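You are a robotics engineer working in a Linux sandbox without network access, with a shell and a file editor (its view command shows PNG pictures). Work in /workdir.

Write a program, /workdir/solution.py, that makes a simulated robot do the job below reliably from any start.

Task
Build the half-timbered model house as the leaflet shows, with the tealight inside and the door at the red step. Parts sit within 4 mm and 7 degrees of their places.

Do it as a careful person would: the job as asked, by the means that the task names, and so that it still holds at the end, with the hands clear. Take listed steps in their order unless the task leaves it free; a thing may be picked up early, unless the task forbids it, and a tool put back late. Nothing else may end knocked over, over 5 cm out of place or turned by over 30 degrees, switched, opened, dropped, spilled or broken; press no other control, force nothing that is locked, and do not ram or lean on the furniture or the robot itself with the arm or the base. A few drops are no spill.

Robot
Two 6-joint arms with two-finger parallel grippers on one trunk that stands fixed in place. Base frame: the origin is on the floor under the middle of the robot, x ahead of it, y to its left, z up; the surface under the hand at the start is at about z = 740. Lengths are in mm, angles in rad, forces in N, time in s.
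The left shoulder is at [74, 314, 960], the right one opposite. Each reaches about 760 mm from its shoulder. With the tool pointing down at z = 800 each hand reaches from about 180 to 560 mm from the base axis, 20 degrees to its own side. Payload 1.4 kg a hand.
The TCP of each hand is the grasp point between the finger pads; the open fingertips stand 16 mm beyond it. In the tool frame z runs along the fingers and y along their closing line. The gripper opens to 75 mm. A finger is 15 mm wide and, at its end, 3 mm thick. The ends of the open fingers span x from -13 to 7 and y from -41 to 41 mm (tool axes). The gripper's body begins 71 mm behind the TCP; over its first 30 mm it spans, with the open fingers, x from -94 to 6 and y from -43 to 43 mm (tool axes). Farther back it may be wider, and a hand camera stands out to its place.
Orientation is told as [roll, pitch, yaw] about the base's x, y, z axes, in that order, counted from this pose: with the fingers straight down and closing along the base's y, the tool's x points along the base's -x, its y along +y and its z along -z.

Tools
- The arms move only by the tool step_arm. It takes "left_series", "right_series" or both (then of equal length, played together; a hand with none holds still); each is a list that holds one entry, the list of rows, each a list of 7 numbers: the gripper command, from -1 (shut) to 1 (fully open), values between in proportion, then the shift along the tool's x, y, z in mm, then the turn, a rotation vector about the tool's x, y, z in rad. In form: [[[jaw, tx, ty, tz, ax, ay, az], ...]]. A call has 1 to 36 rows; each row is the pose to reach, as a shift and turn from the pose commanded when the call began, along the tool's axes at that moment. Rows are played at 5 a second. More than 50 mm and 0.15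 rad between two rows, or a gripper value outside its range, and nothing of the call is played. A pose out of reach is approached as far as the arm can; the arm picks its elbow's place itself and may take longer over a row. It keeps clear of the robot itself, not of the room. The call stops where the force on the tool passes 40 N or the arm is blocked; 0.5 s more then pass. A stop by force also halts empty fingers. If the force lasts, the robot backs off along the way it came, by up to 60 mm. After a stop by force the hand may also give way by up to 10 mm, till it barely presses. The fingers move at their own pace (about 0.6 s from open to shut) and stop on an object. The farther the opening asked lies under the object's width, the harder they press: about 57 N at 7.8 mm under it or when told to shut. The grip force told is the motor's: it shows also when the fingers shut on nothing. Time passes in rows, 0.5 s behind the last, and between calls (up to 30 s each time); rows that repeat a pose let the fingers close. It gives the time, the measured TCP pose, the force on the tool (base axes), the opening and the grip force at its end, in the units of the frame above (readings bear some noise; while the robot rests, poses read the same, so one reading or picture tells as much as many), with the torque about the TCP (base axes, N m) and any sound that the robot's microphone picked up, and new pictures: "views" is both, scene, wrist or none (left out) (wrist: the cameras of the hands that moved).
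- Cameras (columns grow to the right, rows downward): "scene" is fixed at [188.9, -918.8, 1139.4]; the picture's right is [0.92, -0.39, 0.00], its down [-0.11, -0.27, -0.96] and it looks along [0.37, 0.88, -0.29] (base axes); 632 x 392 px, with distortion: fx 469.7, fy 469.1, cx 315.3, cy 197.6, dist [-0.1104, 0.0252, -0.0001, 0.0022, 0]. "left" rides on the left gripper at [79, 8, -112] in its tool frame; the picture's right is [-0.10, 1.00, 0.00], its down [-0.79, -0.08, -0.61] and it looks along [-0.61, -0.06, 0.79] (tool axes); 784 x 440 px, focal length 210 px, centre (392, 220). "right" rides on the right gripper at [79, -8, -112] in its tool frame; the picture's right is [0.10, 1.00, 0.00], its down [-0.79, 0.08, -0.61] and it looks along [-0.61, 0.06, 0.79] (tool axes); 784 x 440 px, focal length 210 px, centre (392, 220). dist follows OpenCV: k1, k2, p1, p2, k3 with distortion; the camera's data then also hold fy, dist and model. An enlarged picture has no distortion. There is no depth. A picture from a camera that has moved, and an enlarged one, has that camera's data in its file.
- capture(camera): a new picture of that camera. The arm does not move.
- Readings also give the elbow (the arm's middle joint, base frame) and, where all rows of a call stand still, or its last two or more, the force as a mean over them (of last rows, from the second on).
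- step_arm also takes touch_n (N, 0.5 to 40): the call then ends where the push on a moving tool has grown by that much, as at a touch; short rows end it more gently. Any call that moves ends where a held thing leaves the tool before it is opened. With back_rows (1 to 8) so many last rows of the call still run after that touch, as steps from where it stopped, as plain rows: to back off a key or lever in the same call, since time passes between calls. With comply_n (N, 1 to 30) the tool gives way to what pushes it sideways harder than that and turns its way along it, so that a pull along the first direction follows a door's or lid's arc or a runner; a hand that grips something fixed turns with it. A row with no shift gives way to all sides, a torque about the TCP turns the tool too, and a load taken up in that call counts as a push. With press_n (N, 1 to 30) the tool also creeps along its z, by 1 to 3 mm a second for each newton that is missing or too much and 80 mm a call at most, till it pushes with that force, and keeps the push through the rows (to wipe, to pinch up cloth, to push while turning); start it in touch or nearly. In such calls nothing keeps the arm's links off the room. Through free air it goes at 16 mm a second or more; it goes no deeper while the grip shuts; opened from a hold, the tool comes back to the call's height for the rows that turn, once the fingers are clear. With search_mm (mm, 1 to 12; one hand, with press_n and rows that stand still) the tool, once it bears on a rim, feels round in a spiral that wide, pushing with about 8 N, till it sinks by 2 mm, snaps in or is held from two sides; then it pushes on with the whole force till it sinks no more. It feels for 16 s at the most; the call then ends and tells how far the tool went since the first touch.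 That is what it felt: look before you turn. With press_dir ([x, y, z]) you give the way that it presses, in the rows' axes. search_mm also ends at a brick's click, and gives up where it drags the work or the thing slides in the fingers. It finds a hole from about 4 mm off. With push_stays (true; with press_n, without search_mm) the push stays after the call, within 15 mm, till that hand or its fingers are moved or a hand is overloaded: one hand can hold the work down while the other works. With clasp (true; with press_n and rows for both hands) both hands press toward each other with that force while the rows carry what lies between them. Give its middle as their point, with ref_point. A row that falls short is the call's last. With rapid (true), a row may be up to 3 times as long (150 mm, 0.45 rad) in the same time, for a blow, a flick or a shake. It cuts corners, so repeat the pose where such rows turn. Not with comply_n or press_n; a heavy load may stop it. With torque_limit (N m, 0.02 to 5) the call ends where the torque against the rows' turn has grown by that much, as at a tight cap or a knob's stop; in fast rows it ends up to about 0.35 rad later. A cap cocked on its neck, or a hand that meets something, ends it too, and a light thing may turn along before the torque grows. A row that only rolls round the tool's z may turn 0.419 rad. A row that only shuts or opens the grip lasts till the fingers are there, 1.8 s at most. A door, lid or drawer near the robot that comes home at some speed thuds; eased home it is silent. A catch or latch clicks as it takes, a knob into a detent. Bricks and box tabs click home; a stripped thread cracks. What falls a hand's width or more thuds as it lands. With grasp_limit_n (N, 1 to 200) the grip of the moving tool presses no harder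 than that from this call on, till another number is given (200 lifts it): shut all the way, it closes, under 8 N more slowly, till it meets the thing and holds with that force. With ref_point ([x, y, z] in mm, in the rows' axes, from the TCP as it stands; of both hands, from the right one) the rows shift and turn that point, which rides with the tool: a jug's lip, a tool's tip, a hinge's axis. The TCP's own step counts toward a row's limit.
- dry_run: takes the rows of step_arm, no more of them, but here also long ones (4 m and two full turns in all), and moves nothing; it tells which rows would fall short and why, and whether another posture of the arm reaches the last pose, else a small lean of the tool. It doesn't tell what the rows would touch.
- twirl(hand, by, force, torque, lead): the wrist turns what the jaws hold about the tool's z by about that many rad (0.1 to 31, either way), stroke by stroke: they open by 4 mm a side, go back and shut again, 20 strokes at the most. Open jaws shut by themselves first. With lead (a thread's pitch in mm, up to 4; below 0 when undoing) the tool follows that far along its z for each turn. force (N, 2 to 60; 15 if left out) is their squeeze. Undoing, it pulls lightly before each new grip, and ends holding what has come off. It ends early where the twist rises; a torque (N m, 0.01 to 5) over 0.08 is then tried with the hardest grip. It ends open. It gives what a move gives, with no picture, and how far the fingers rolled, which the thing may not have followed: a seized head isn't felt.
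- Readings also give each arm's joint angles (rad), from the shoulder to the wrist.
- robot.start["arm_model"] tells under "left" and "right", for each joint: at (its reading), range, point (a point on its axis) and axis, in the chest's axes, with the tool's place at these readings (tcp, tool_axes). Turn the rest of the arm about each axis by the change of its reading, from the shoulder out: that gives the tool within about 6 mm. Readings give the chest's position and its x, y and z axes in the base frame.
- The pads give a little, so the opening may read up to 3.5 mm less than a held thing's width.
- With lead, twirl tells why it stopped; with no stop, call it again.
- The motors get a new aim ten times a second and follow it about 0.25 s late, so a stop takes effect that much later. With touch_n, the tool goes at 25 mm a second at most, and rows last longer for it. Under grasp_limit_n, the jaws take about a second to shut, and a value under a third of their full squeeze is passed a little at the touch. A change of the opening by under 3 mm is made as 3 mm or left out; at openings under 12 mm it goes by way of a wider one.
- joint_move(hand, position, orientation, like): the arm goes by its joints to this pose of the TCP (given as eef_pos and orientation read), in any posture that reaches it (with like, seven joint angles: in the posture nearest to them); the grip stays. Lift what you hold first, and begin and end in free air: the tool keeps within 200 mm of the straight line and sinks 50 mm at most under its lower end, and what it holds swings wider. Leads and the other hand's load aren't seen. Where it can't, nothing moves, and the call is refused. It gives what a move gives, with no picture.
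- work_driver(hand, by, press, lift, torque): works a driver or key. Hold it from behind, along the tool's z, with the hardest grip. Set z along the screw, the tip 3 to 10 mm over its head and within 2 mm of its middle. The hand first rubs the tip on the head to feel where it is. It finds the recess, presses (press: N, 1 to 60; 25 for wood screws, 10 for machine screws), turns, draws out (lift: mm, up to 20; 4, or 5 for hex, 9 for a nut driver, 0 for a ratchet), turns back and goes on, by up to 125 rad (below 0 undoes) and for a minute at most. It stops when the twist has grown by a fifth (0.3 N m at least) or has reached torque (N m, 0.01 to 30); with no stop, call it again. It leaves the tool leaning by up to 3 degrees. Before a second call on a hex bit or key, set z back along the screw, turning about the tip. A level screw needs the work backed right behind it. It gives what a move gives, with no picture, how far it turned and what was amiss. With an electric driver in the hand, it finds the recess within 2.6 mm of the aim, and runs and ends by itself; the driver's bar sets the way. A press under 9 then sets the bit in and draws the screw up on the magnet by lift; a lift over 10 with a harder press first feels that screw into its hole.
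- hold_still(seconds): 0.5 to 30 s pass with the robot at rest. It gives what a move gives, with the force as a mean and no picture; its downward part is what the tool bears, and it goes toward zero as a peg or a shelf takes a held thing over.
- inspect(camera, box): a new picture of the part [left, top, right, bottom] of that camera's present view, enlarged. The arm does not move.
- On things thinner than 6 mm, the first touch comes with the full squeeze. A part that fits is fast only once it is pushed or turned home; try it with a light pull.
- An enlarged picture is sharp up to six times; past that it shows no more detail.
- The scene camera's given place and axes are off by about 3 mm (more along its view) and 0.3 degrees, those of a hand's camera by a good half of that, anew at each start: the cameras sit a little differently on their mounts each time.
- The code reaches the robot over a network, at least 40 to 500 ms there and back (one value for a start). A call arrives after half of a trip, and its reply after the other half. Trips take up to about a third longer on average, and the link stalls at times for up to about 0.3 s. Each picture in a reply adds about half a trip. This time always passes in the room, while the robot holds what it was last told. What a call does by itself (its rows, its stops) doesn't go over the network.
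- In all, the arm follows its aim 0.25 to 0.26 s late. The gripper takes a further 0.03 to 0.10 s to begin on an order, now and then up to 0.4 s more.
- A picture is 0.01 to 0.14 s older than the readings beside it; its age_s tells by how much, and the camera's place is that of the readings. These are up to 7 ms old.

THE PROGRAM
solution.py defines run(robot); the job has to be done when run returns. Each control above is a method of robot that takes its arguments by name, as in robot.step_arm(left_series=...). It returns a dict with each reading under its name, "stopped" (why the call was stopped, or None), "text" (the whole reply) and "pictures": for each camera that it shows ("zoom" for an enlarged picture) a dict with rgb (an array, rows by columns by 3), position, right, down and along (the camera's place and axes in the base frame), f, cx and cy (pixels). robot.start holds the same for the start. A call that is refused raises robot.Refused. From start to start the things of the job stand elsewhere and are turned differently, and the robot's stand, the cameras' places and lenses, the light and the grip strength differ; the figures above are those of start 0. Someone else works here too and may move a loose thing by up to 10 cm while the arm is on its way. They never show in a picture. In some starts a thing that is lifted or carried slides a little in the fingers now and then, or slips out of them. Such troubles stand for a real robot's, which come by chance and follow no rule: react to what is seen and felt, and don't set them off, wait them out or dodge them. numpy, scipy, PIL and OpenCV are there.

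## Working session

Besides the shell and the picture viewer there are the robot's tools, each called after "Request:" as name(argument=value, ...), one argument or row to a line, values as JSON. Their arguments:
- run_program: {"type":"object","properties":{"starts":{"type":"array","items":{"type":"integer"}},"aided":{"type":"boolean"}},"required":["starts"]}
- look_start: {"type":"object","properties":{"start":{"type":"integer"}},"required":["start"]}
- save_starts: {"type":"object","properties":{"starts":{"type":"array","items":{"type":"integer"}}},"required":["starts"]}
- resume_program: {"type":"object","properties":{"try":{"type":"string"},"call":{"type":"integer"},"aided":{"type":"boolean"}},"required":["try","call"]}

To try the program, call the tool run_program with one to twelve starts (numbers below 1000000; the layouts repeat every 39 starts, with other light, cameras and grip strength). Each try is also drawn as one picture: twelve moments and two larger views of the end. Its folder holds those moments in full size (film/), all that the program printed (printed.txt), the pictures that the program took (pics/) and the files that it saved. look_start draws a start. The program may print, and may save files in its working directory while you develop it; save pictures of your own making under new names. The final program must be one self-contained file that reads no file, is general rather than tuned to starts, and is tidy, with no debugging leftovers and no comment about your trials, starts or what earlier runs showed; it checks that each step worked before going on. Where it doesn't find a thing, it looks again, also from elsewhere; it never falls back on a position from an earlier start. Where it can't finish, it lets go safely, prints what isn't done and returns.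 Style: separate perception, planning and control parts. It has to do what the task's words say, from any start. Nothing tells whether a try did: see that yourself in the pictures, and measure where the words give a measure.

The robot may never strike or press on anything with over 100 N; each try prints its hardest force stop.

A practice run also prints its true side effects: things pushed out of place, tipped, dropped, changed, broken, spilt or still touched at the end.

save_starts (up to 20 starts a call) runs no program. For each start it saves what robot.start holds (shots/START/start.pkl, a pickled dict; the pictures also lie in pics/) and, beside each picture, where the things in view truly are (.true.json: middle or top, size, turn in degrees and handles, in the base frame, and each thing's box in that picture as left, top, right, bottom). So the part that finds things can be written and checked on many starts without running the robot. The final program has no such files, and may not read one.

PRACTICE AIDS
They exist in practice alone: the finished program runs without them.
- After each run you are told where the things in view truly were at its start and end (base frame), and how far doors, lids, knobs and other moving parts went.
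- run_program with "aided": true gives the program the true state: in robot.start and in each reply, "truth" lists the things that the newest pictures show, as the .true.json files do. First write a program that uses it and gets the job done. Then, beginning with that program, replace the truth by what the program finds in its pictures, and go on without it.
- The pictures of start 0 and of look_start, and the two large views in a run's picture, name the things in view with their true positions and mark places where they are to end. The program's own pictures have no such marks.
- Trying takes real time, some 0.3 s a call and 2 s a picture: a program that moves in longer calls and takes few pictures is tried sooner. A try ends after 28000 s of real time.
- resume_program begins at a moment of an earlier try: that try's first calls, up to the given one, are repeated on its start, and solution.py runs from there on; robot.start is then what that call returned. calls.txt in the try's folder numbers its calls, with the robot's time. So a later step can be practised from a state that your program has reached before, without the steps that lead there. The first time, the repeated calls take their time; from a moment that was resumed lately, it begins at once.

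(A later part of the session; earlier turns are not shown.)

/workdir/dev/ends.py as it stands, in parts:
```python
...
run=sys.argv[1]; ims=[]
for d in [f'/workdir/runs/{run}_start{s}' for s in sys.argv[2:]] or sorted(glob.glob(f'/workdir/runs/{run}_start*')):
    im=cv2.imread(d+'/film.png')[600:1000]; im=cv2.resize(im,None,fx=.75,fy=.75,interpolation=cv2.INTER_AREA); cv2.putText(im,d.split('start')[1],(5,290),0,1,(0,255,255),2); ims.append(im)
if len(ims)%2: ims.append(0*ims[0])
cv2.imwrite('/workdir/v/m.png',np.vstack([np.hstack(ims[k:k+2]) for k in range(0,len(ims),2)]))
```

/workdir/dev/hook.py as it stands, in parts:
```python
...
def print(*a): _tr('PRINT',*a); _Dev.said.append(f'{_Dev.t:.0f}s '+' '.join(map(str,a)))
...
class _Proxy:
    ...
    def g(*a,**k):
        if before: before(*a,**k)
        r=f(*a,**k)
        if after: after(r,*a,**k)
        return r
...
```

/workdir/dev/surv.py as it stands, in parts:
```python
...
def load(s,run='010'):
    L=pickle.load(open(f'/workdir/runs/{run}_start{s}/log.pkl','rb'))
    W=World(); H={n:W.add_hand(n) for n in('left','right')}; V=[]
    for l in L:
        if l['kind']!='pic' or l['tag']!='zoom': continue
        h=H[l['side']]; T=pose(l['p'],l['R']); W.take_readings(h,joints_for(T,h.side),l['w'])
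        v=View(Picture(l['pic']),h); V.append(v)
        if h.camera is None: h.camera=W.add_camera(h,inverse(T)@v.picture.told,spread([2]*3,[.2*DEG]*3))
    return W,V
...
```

```bash
cd /workdir && cat > dev/truecheck.py <<'E'
"""dev/truecheck.py FILE: lines 'start: kind x y z yaw; ...' (plinth first) -> worst offset from the leaflet's places"""
import sys,numpy as np
P={'te':[(0,0,780,None)],'cp':[(-75,-45,810,0),(75,-45,810,90),(75,45,810,180),(-75,45,810,-90)],'wp':[(0,-45,804,0),(0,45,804,0)],
'do':[(-37.5,-45,803,0)],'wi':[(37.5,-45,803,0)],'pl':[(-37.5,45,803,0),(37.5,45,803,0)],'br':[(-75,0,803,90),(75,0,803,90)],'fr':[(0,0,849,0)],
'ga':[(-75,0,894,0),(75,0,894,0)],'ri':[(0,0,936,0)]}
for line in open(sys.argv[1]):
    n,rest=line.split(':'); it=[s.split() for s in rest.split(';')]; x0,y0,_,a0=map(float,it[0][1:]); c,s=np.cos(np.radians(a0)),np.sin(np.radians(a0)); wd=wa=0;ks=''
    for k,*v in it[1:]:
        x,y,z,a=map(float,v); p=np.array([c*(x-x0)+s*(y-y0),-s*(x-x0)+c*(y-y0),z]); g=min(P[k],key=lambda g:np.linalg.norm(p-g[:3])); d=np.linalg.norm(p-g[:3])
        m=360 if k=='cp' else 180; da=0 if g[3] is None else abs((a-a0-g[3]+m/2)%m-m/2)
        if d>wd: wd,ks=d,k
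        wa=max(wa,da)
    print(n,len(it)-1,'listed; worst %.1f mm (%s), %.0f deg'%(wd,ks,wa))
E
cat > /tmp/t027.txt <<'E'
195:P 345 68 754 170;cp 263 37 810 -11;cp 411 10 810 80;cp 427 99 810 170;cp 279 126 810 -100;wp 353 113 804 -10;wp 337 24 804 169;do 391 106 803 170;wi 316 119 803 169;pl 374 17 803 169;pl 301 30 803 170;br 271 81 803 -100;fr 345 68 849 -10;ga 420 55 894 170;ga 271 81 894 -10;ri 346 68 936 -10
196:P 355 87 754 -6;cp 276 51 810 -6;cp 425 33 810 83;cp 435 123 810 174;cp 285 140 810 -96;wp 350 42 804 -7;wp 360 131 804 173;do 314 46 803 173;wi 388 38 803 -7;pl 323 135 803 174;pl 398 127 803 -6;br 430 78 803 83;br 281 95 803 -96;fr 355 86 849 -6;ga 431 78 894 173;ga 281 95 894 174
197:P 395 82 754 -14;cp 479 107 810 166;cp 456 20 810 76;cp 311 57 810 -14;cp 333 145 810 -104;wp 406 126 804 166;wp 384 39 804 164;do 347 49 803 166;wi 420 29 803 -14;pl 370 135 803 166;pl 442 117 803 -14;br 322 102 803 75;fr 395 82 849 -14;ga 468 63 894 -15;ga 323 101 894 -15;ri 394 82 936 165
201:P 322 92 754 -78;te 322 92 780 -104;cp 294 9 810 12;cp 262 156 810 -77;cp 351 174 810 -168;cp 382 28 810 102;wp 366 101 804 -78;wp 278 82 804 -78;do 270 119 803 -79;wi 286 46 803 -77;pl 374 65 803 -78;br 338 19 803 -168;br 307 165 803 11;fr 322 92 849 -78;ga 307 166 894 102;ga 338 19 894 102
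202:P 393 -70 754 1;cp 467 -23 810 -178;cp 469 -113 810 91;cp 319 -117 810 1;cp 317 -27 810 -88;wp 392 -25 804 1;wp 394 -115 804 -179;do 356 -116 803 1;wi 432 -114 803 -178;pl 355 -26 803 1;pl 429 -25 803 2;br 318 -72 803 -89;br 468 -68 803 -88;fr 393 -71 849 -178;ga 318 -72 894 -179;ga 468 -68 894 -179
204:P 377 102 754 -6;cp 298 66 810 -7;cp 457 138 810 174;cp 308 155 810 -96;cp 447 48 810 84;wp 373 57 804 172;wp 383 146 804 173;do 335 62 803 173;wi 409 53 803 -7;pl 346 150 803 173;pl 420 142 803 -7;br 303 110 803 83;fr 378 101 849 -7;ga 304 111 894 -6;ga 453 93 894 174;ri 378 102 936 173
206:P 327 77 754 113;te 328 77 780 -23;cp 398 26 810 113;cp 339 164 810 -157;cp 316 -9 810 23;cp 256 129 810 -67;wp 368 95 804 114;wp 285 60 804 114;do 383 61 803 -66;wi 353 130 803 -68;pl 270 94 803 -67;pl 301 26 803 -67;br 298 147 803 23;br 358 8 803 23;fr 327 78 849 -67;ga 357 9 894 -67
209:P 339 -32 754 -101;te 339 -33 780 127;cp 398 32 810 169;cp 368 -115 810 79;cp 280 -97 810 -12;cp 310 50 810 -101;wp 295 -23 804 78;wp 383 -41 804 -101;do 302 14 803 -102;wi 288 -61 803 -101;pl 376 -78 803 -101;br 354 41 803 -12;br 324 -106 803 -11;fr 339 -33 849 -102;ga 323 -106 894 78;ga 355 42 894 -102
211:P 364 -71 754 179;te 364 -70 780 21;cp 439 -27 810 179;cp 438 -117 810 89;cp 288 -115 810 -1;cp 289 -25 810 -91;wp 364 -26 804 -1;wp 363 -116 804 179;do 401 -27 803 0;wi 326 -26 803 -1;pl 325 -116 803 0;pl 400 -117 803 180;br 289 -70 803 -91;br 439 -71 803 -91;fr 363 -71 849 179;ga 289 -70 894 -1
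212:P 379 -45 754 170;cp 446 -102 810 80;cp 461 -13 810 172;cp 298 -77 810 -10;cp 312 12 810 -100;wp 372 -89 804 -9;wp 386 -1 804 170;do 423 -7 803 -9;wi 349 5 803 -10;pl 334 -83 803 -9;pl 409 -95 803 -9;br 305 -33 803 81;br 454 -58 803 -100;fr 379 -45 849 171;ga 305 -33 894 -10;ga 454 -57 894 170
216:P 260 88 754 -99;cp 226 169 810 -98;cp 316 155 810 171;cp 204 20 810 -9;cp 293 7 810 82;wp 215 94 804 -98;do 221 131 803 82;wi 209 57 803 -99;pl 309 117 803 81;pl 299 43 803 -99;br 271 162 803 171;br 248 13 803 -9;fr 259 87 849 82;ga 271 162 894 -98;ga 249 14 894 82;ri 261 88 936 81
218:P 350 -3 754 -175;te 351 -3 780 -102;cp 279 -55 810 5;cp 429 -42 810 95;cp 271 36 810 -85;cp 421 48 810 -173;wp 346 42 804 -175;wp 354 -48 804 -175;do 383 44 803 -176;wi 309 38 803 5;pl 316 -51 803 -175;pl 391 -45 803 4;br 276 -10 803 -85;fr 350 -3 849 5;ga 426 3 894 -175;ga 276 -10 894 5
E
python3 dev/truecheck.py /tmp/t027.txt
for d in runs/027_start*; do echo $d $(grep -E "DONE (roof|chimney|ridge|tealight)" $d/trace.txt | sed -E 's/.*DONE //'); done; ls runs/027_start195/snap | tail -n 5;  ls runs/027_start195/pics | tail -n 5; cat dev/hook.py
```

```text
195 15 listed; worst 1.3 mm (do), 1 deg
196 15 listed; worst 1.8 mm (ga), 1 deg
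197 15 listed; worst 1.9 mm (br), 2 deg
201 15 listed; worst 0.9 mm (cp), 1 deg
202 15 listed; worst 1.0 mm (fr), 1 deg
204 15 listed; worst 2.0 mm (ga), 2 deg
206 15 listed; worst 1.7 mm (br), 1 deg
209 15 listed; worst 1.7 mm (ga), 1 deg
211 15 listed; worst 1.4 mm (wi), 1 deg
212 15 listed; worst 1.5 mm (ga), 2 deg
216 15 listed; worst 1.6 mm (pl), 1 deg
218 15 listed; worst 1.4 mm (ga), 2 deg
runs/027_start195 tealight [0.6 0.4 -0.0][0.1 0.2 0.0] ridge beam [0.8 -0.2 0.3][-0.6 0.2 0.8] roof half [1.7 0.4 0.2][0.3 -0.4 -0.4] roof half [-0.3 -0.1 0.3][0.3 0.1 -0.2] chimney [-0.7 -1.0 0.3][0.1 0.3 0.1]
runs/027_start196 tealight [0.3 0.1 -0.1][0.4 0.3 0.0] ridge beam [1.4 -0.3 0.1][-3.0 0.3 -0.0] roof half [0.5 1.1 -0.7][0.5 0.0 -0.3] roof half [-0.7 -0.2 0.4][-0.0 -0.1 0.0] chimney [-2.3 -0.8 -0.0][0.4 0.0 -0.9]
runs/027_start197 tealight [0.6 0.1 0.0][-0.1 -0.0 0.0] ridge beam [-0.4 0.6 0.1][2.8 -0.2 0.1] roof half [0.9 0.4 -0.0][0.0 -0.0 -0.3] roof half [-2.5 3.4 0.0][0.0 0.0 -0.1] roof half [-2.3 0.5 0.0][0.5 -0.4 -0.3] chimney [-0.7 -0.8 0.1][-0.6 -0.3 0.3]
runs/027_start201 tealight [0.1 0.4 -0.1][0.1 -0.0 0.0] ridge beam [-0.4 0.4 0.2][-0.3 -0.5 -0.2] roof half [-2.1 1.1 -0.6][0.4 0.1 -0.0] roof half [0.9 4.1 0.0][0.0 0.0 0.0] roof half [3.0 0.3 0.0][0.0 0.0 -0.0] roof half [0.7 0.1 0.6][-0.3 0.2 -0.2] chimney [1.0 -1.1 0.2][-0.7 0.4 -0.2]
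runs/027_start202 tealight [0.5 -0.0 -0.0][-0.0 -0.3 0.0] ridge beam [-0.7 -0.2 0.3][-0.6 -0.2 -0.3] roof half [0.2 0.7 -0.2][0.6 0.1 -0.0] roof half [-1.0 0.1 0.5][-0.1 0.0 0.1] chimney [0.6 -1.2 0.4][-0.6 -0.2 -0.2]
runs/027_start204 tealight [0.4 -0.4 -0.1][-0.2 0.0 -0.0] ridge beam [0.2 0.7 0.3][3.0 -0.3 -0.3] roof half [-2.0 0.5 -0.0][0.2 -0.0 -0.4] roof half [0.9 0.3 0.3][0.4 -0.6 -0.7] chimney [0.6 0.1 0.4][-0.2 -0.7 -0.9]
runs/027_start206 tealight [-0.6 -0.2 0.0][0.0 0.0 0.0] ridge beam [1.4 1.8 0.0][0.0 0.0 -0.2] ridge beam [0.3 0.8 0.4][-0.1 0.4 0.9] roof half [1.6 0.0 0.4][0.1 0.4 0.4] roof half [2.8 4.9 0.0][0.0 0.0 -0.3] roof half [-0.7 1.2 -1.0][0.1 0.5 0.3] chimney [-0.8 -1.6 0.0][-0.6 0.0 0.8]
runs/027_start209 tealight [0.7 0.2 -0.0][0.2 -0.0 -0.0] ridge beam [0.8 0.6 0.2][0.7 -0.4 -0.3] roof half [0.1 0.4 0.2][-0.3 -0.4 -0.4] roof half [-0.4 3.1 0.0][0.0 0.0 0.1] roof half [-0.6 0.2 -0.2][0.2 -0.5 -0.5] chimney [-0.0 0.8 -0.0][-0.1 0.2 -0.4]
runs/027_start211 tealight [0.7 -0.2 -0.0][0.2 -0.2 -0.0] ridge beam [-0.6 -0.2 -0.3][-1.0 -0.6 0.1] roof half [2.2 1.5 -0.6][0.5 0.3 0.3] roof half [-1.6 2.1 0.0][0.0 0.0 -0.1] roof half [-0.9 -0.2 0.8][0.2 0.5 0.3] chimney [-1.3 -1.1 0.3][0.2 0.5 0.0]
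runs/027_start212 tealight [0.6 0.1 -0.0][-0.1 0.0 -0.0] ridge beam [-1.4 -0.2 0.2][-0.0 0.0 -0.0] roof half [0.1 0.6 -0.1][0.4 -0.1 0.0] roof half [-0.8 0.2 0.2][0.0 0.2 0.4] chimney [-2.2 -0.6 0.1][-0.0 -0.1 -0.2]
runs/027_start216 tealight [0.4 0.6 -0.0][-0.2 -0.1 0.0] ridge beam [0.1 -1.0 0.1][-0.8 -0.3 0.1] roof half [0.3 0.8 -0.3][0.2 -0.0 0.1] roof half [2.4 0.1 0.0][0.0 0.0 0.1] roof half [-0.9 0.1 0.4][-0.2 0.0 0.1] chimney [-1.0 -0.6 0.2][-0.5 0.1 -0.4]
runs/027_start218 ridge beam [-0.4 -1.1 0.0][0.0 0.0 0.2] tealight [-0.2 0.4 -0.1][0.1 0.1 -0.0] ridge beam [-0.0 -1.1 0.1][-0.9 -0.1 -0.5] roof half [-1.3 0.8 -0.3][0.1 -0.2 -0.2] roof half [0.5 -0.4 0.6][0.2 -0.2 -0.2] chimney [0.8 -0.9 -0.1][-0.1 -0.4 -0.4]
0609.pkl
0611.pkl
0612.pkl
0619.pkl
0620.pkl
668_zoom.png
675_zoom.json
675_zoom.png
676_zoom.json
676_zoom.png
# ---------------- development only: logging ----------------
import pickle as _pickle, time as _time, traceback as _tb, os as _os, builtins as _bi
class _P(_pickle.Pickler):
    def persistent_id(s,o): return o.name if isinstance(o,Kind) else '#'+o.__name__ if isinstance(o,type) and o.__module__==Kind.__module__ else None
class _Dev: t=0.0; n=0; pics=0; calls=[]; builder=None; out=None; snap=True; truth=None; said=[]
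def _tr(*a):
    _Dev.out.write(f'{_Dev.t:6.1f} c{_Dev.n:<4d}'+' '.join(str(x) for x in a)+'\n'); _Dev.out.flush()
def print(*a): _tr('PRINT',*a); _Dev.said.append(f'{_Dev.t:.0f}s '+' '.join(map(str,a)))
def _v(x,d=1): return '['+' '.join(f'{a:.{d}f}' for a in x)+']'
def _tw(T): t=pose_twist(T); return _v(t[:3])+_v(t[3:]/DEG)
def _f(p): return '(%.0f,%.0f,%.0f y%.0f)'%(*p[:3,3],yaw_of(p)/DEG)
class _Proxy:
    def __init__(s,r): s._r=r; s.start=r.start; s.Refused=r.Refused
    def __getattr__(s,name):
        def call(**k):
            try: r=getattr(s._r,name)(**k)
            except s.Refused as e: _tr('REFUSED',name,e); raise
            _Dev.n+=1; _Dev.t=r.get('time_s',_Dev.t)
            if r.get('truth'): _Dev.truth=r['truth']
            if r.get('stopped'): _tr('STOPPED',r['stopped'])
            snd=[l for l in r.get('text','').split('\n') if 'sound' in l.lower() or 'heard' in l.lower()]
            if snd: _tr('SOUND',snd)
            if name=='inspect': _Dev.last=r['pictures']['zoom']
            _Dev.calls.append(dict(n=_Dev.n,name=name,args=k,reply={a:b for a,b in r.items() if a!='pictures'}))
            return r
        return call
def _wrap(cls,name,before=None,after=None):
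    f=getattr(cls,name)
    def g(*a,**k):
        if before: before(*a,**k)
        r=f(*a,**k)
        if after: after(r,*a,**k)
        return r
    setattr(cls,name,g)
def _snap(v,c,box):
    _Dev.pics+=1
    if _Dev.snap:
        _os.makedirs('snap',exist_ok=True); d=dict(_Dev.last); d['rgb']=cv2.imencode('.png',d['rgb'],[cv2.IMWRITE_PNG_COMPRESSION,1])[1]
        with open(f'snap/{_Dev.n:04d}.pkl','wb') as f: _P(f).dump((c.world,c.hand.name,d,_Dev.truth))
    _tr('  view',c.hand.name,f'zoom {v.picture.f/210:.1f}')
_wrap(Camera,'view',after=_snap)
_wrap(Arm,'send',after=lambda r,a,*x,**k:_Dev.calls[-1].update(side=a.hand.name,command=joints_for(a.command,a.hand.side),read=a.hand.read_joints,true=a.hand.joints,sag=a.support))
def _fit(fit,s,v,t,cov=None,alone=False):
    if _Dev.job.planner.ground is not None:
        _tr(f'    fit {t.kind.name} q{fit.quality:.2f} n{fit.count}',_tw(inverse(t.pose)@v.hand.camera.pose@fit.place),'' if cov is None else 'wide','alone'*alone)
_wrap(Sight,'fit',after=_fit)
_wrap(World,'odds_of_move',after=lambda r,w,t,*a:r>30 and _tr(f'    ODDS {t.kind.name} {r:.0f}'))
_wrap(Arm,'settle',after=lambda r,a,tool,point=(0,0,0),*x,**k:_tr('  settle miss',_v(apply(a.hand.pose,point)-apply(tool,point)),_v(rot_log(a.hand.pose[:3,:3]@tool[:3,:3].T)/DEG),'sag',_v(a.support)))
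def _pressed(r,a,tools,force,point=(0,0,0)):
    rep=_Dev.calls[-1]['reply']; _Dev.calls[-1]['press']=force
    if not _Dev.job.crew.held(a.hand): _tr('  push',_v(force[-1]),'miss',_v(apply(a.hand.pose,point)-apply(tools[-1],point)),_v(rot_log(a.hand.pose[:3,:3]@tools[-1][:3,:3].T)/DEG,0),'F',rep[a.hand.name+'_force'])
_wrap(Arm,'press',after=_pressed)
_wrap(Insertion,'lower',after=lambda r,i,h,f=0:_tr('  press',len(h),f'to {h[-1]:.1f} f{f}',_tw(i.offset),'aim',_v(i.aside[:2]),_v(i.trim[:2]),'w',i.arm.hand.opening))
_wrap(Arm,'set_jaw',after=lambda r,a,o,**k:_tr('  jaw',f'{o:.0f} ->',a.hand.opening,'grip',_Dev.calls[-1]['reply'].get(a.hand.name+'_grasp_force')))
_wrap(Arm,'glide',after=lambda r,a,*t,**k:_tr('  glide miss',_v(a.hand.pose[:3,3]-t[-1][:3,3]),'w',a.hand.opening))
_wrap(Arm,'travel',after=lambda r,a,c,*x,**k:_tr('  travel',a.hand.name,len(c),_v(a.hand.pose[:3,3],0),'w',a.hand.opening))
_wrap(Room,'route',after=lambda r,*a:r[1]>0 and _tr('  ROUTE DIP %.0f'%r[1]))
_wrap(Job,'__init__',after=lambda r,b,robot:setattr(_Dev,'job',b))
def _dump(name):
    j=_Dev.job; g=j.planner.ground; o,g.outlooks=g.outlooks,[]
    with open(name,'wb') as f: _P(f).dump((j.world,g))
    g.outlooks=o
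def _surveyed(r,b):
    _tr('SURVEY',*[t.kind.name[:6]+_f(t.pose) for t in b.world.things if t.support is None]); _dump('world.pkl')
_wrap(Lookout,'survey',after=_surveyed)
_wrap(Lookout,'search',before=lambda l,t,*a:_tr('SEARCH',t.kind.name,_f(t.pose)),after=lambda r,l,t,*a:_tr('FOUND',t.kind.name,_f(t.pose),'up',_v(t.pose[2,:3])))
def _sh(b,s): _Dev.meant=s.thing.pose@s.path[-1]; _tr('SHOVE',s.thing.kind.name,s.hand.name,_f(s.thing.pose),'->',_f(_Dev.meant),f'lean {np.arccos(-s.tools[0][2,2])/DEG:.0f}')
_wrap(Builder,'shove',before=_sh,after=lambda r,b,s:_tr('SHOVED',_f(s.thing.pose),'off',_v((s.thing.pose-_Dev.meant)[:2,3],0),'%.0f'%(yaw_of(inverse(_Dev.meant)@s.thing.pose)/DEG)))
_wrap(Builder,'take',before=lambda b,t,k:_tr('TAKE',t.kind.name,k.hand.name,_f(t.pose),f'cost {k.cost:.1f} lean {np.arccos(-(t.pose@k.station)[2,2])/DEG:.0f} slack {gap(k.grip,k.station)[1]/DEG:.0f}','grip',_v(apply(k.grip,(0,0,PAD))),f'cpu {_time.process_time():.0f}'))
_wrap(Builder,'set_down',before=lambda b,t,s:_tr('SET',t.kind.name,_f(s.goal.pose),f'cost {s.cost:.1f} lean {np.arccos(-(s.goal.pose@inverse(t.place))[2,2])/DEG:.0f}','' if s.goal.final else 'REST'),after=lambda r,b,t,s:_tr('DONE',t.kind.name,_tw(inverse(s.goal.pose)@t.pose)))
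_wrap(Lookout,'sight_work',after=lambda r,b,h,t,g,*a:_tr('  work',_tw(inverse(b.world.seat_pose(t.kind,g))@t.pose),'seat',_v((inverse(g.pose)@b.world.seat_pose(t.kind,g))[:2,3]),'sd',_v(np.sqrt(np.diag(b.world.doubt(t,g.support)))*[1,1,1,57,57,57],2)))
def _state(j,*a):
    """the state before each move, for resume_program"""
    _os.makedirs('state',exist_ok=True); g=j.planner.ground; o,g.outlooks=g.outlooks,[]
    arms={h.name:{k:v for k,v in vars(a).items() if k not in('robot','world','hand')} for h,a in j.crew.arms.items()}
    cams={h.name:(c.mount,c.full.f,c.full.centre,c.full.size) for h,c in j.crew.cameras.items()}
    with open(f'state/{_Dev.n:04d}.pkl','wb') as f: _P(f).dump((j.world,g if _Dev.ground_saved!=len(o) else None,j.planner.waiting,arms,cams))
    _Dev.ground_saved=len(o); g.outlooks=o
_Dev.ground_saved=False
_wrap(Job,'attempt',before=_state)
_run=run
def run(robot):
    _Dev.out=open('trace.txt','w')
    try: _run(_Proxy(robot))
    except Exception: _tr(_tb.format_exc()); _Dev.said.append(_tb.format_exc()[-400:])
    finally:
        _pickle.dump(_Dev.calls,open('calls.pkl','wb'))
        _tr('END'); _bi.print(f'built {sum(t.built for t in _Dev.job.world.things)} t {_Dev.t:.0f} pics {_Dev.pics} cpu {_time.process_time():.0f}',' | '.join(_Dev.said).replace('Setback: the ','')[-330:])
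```

```bash
cd /workdir && cat > dev/lastpics.py <<'E'
"""dev/lastpics.py RUN [starts]: the last two pictures of each try -> v/m.png"""
import cv2,glob,sys,numpy as np
run=sys.argv[1]; ims=[]
for d in [f'/workdir/runs/{run}_start{s}' for s in sys.argv[2:]] or sorted(glob.glob(f'/workdir/runs/{run}_start*')):
    fs=sorted(glob.glob(d+'/pics/*_zoom.png'),key=lambda f:int(f.split('/')[-1].split('_')[0]))[-2:]
    for f in fs:
        im=cv2.imread(f); h,w=im.shape[:2]; s=min(480/w,300/h); im=cv2.resize(im,None,fx=s,fy=s,interpolation=cv2.INTER_AREA)
        im=(255*(im/255.)**0.7).astype(np.uint8); c=np.zeros((300,480,3),np.uint8); c[:im.shape[0],:im.shape[1]]=im[:300,:480]
        cv2.putText(c,d.split('start')[1],(5,290),0,.8,(0,255,255),2); ims.append(c)
while len(ims)%4: ims.append(0*ims[0])
cv2.imwrite('/workdir/v/m.png',np.vstack([np.hstack(ims[k:k+4]) for k in range(0,len(ims),4)]))
E
python3 dev/lastpics.py 027
```

```text
(no output)
```

View /workdir/v/m.png

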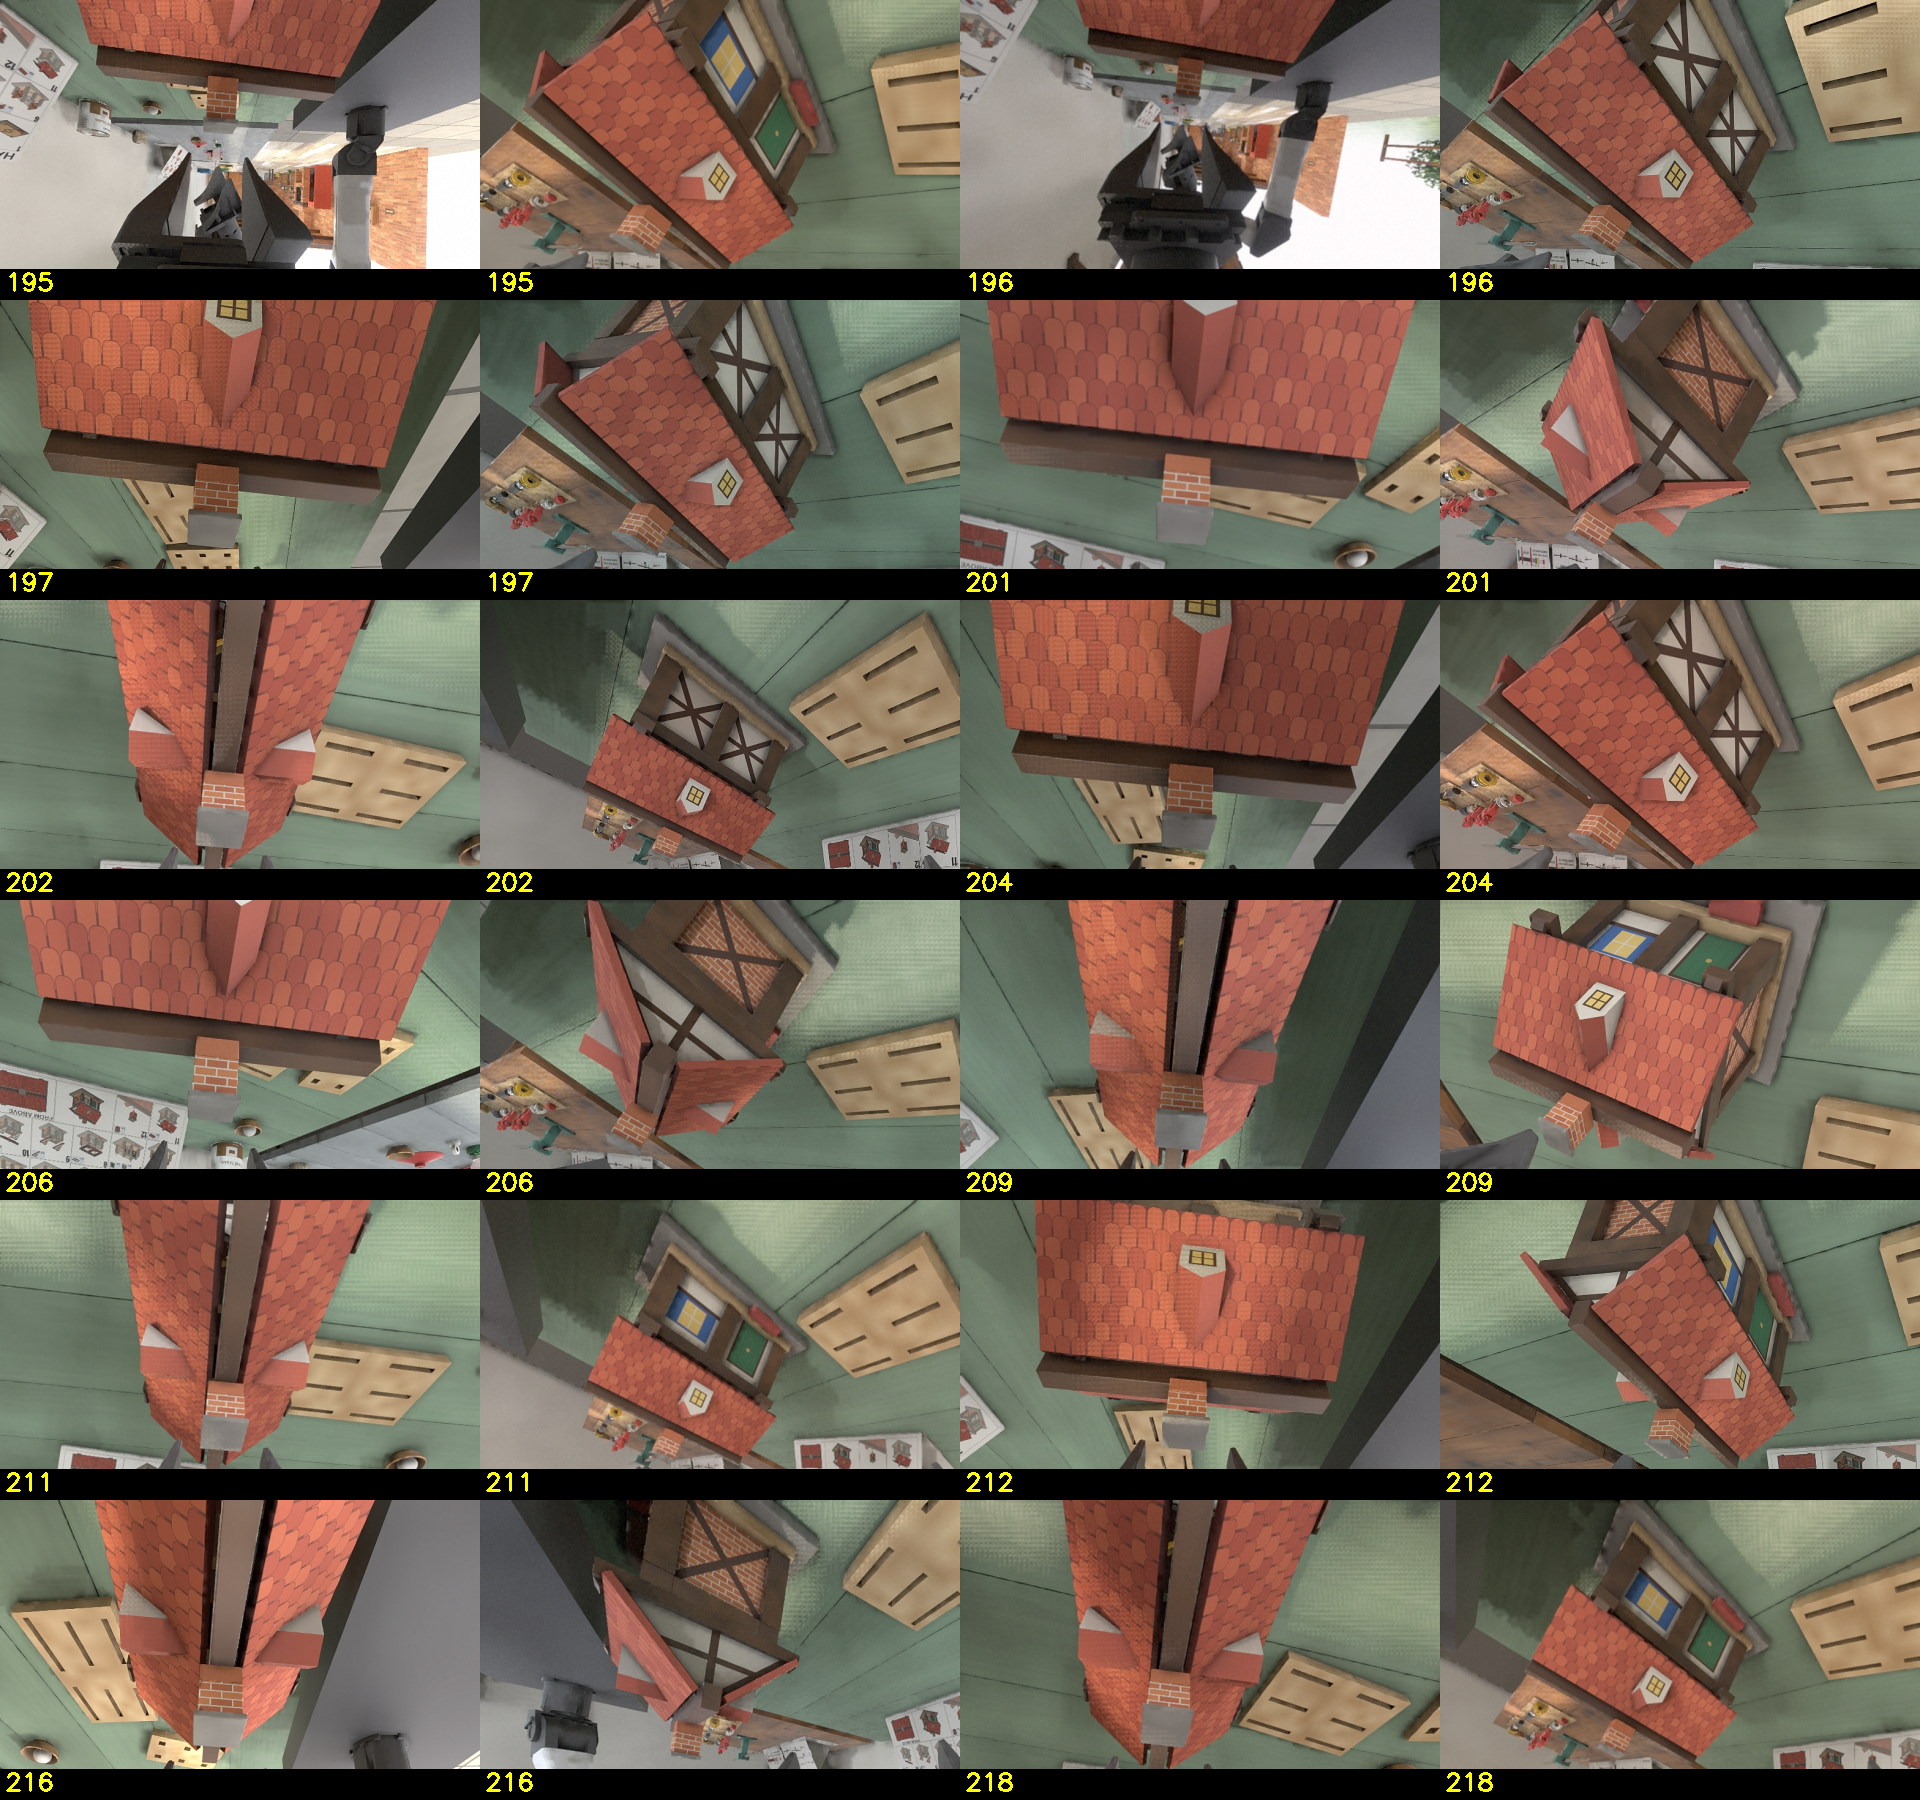

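```bash
cd /workdir
for s in 197 202 204 206 211 218; do echo == $s; grep -E -B7 "PRINT Setback" runs/027_start$s/trace.txt | grep -v "fit " | cut -c1-190; done
```

```text
== 197
1262.0 c596   work [4.4 -7.8 34.1][-1.8 -1.4 0.4] seat [0.0 0.2] sd [0.25 0.27 0.19 0.12 0.14 0.12]
1262.0 c596 PRINT Setback: the gable has shifted in the fingers.
--
1313.4 c617   glide miss [-0.3 3.1 -0.1] w 75.0
1316.3 c620   view left zoom 1.9
1318.8 c621   glide miss [-2.4 1.1 -8.4] w 75.0
1318.8 c621 PRINT Setback: the left arm can't reach that far.
--
1505.0 c710   glide miss [1.6 -0.3 1.4] w 44.1
1505.0 c710 DONE roof half [-2.5 3.4 0.0][0.0 0.0 -0.1]
1505.0 c710 TAKE roof half left (321,531,745 y-95) cost 0.1 lean 10 slack 0 grip [0.0 -4.7 16.5] cpu 171
1508.5 c711   travel left 3 [324 531 810] w 50.1
1508.5 c712   view left zoom 2.6
1508.5 c712 PRINT Setback: the roof half isn't where it was.
== 202
1133.1 c569 DONE gable [0.3 0.5 0.4][-0.1 -0.0 0.1]
1133.1 c569 TAKE ridge beam right (598,-105,746 y-92) cost 1.6 lean 50 slack 0 grip [0.0 0.0 12.0] cpu 134
1140.1 c570   travel left 3 [392 325 1021] w 75.0
1144.0 c571   travel right 3 [601 -110 816] w 38.2
1145.4 c573   view right zoom 2.3
1145.4 c573 PRINT Setback: the right arm can't reach that far.
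== 204
 960.5 c514   glide miss [-1.1 2.6 -0.3] w 37.6
 962.9 c517   view left zoom 1.6
 965.3 c518   glide miss [-1.1 2.0 -4.8] w 37.6
 965.3 c518 PRINT Setback: the left arm can't reach that far.
 965.3 c518 TAKE ridge beam left (710,118,746 y126) cost 3.7 lean 50 slack 0 grip [50.0 0.0 17.0] cpu 117
 966.9 c519   travel left 2 [666 165 775] w 37.6
 969.3 c522   view left zoom 3.0
 969.3 c522 PRINT Setback: the ridge beam stands elsewhere now.
--
1144.6 c614   ROUTE DIP 66
1152.7 c615   travel right 3 [387 -316 962] w 74.8
1157.0 c616   travel left 2 [360 366 1015] w 75.2
1160.0 c617   travel right 2 [606 -133 807] w 49.6
1161.2 c619   view right zoom 2.3
1161.2 c619 PRINT Setback: the roof half isn't where it was.
== 206
1030.4 c621 PRINT Setback: the roof half stands 4.3 mm and 2 degrees off.
== 211
 938.8 c577 DONE gable [-1.4 0.1 0.2][0.3 0.2 -0.5]
 938.8 c577 TAKE ridge beam right (651,-31,746 y-83) cost 5.8 lean 50 slack 30 grip [0.0 0.0 12.0] cpu 136
 945.9 c578   travel left 2 [366 326 1018] w 75.0
 948.8 c579   travel right 3 [647 -37 792] w 75.0
 949.8 c581   view right zoom 2.0
 949.8 c581 PRINT Setback: the right arm can't reach that far.
--
1090.5 c664 PRINT Setback: the roof half stands 3.8 mm and 1 degrees off.
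--
1141.7 c693 DONE roof half [2.2 1.5 -0.6][0.5 0.3 0.3]
1141.7 c693 TAKE roof half left (734,157,745 y-88) cost 1.9 lean 50 slack 0 grip [0.0 -4.7 19.0] cpu 183
1149.7 c694   travel right 2 [319 -336 994] w 75.0
1153.9 c695   travel left 2 [700 154 801] w 50.0
1155.1 c697   view left zoom 2.1
1155.1 c697 PRINT Setback: the roof half stands elsewhere now.
== 218
 976.9 c535 PRINT Setback: the brick panel stands 10.7 mm and 4 degrees off.
```

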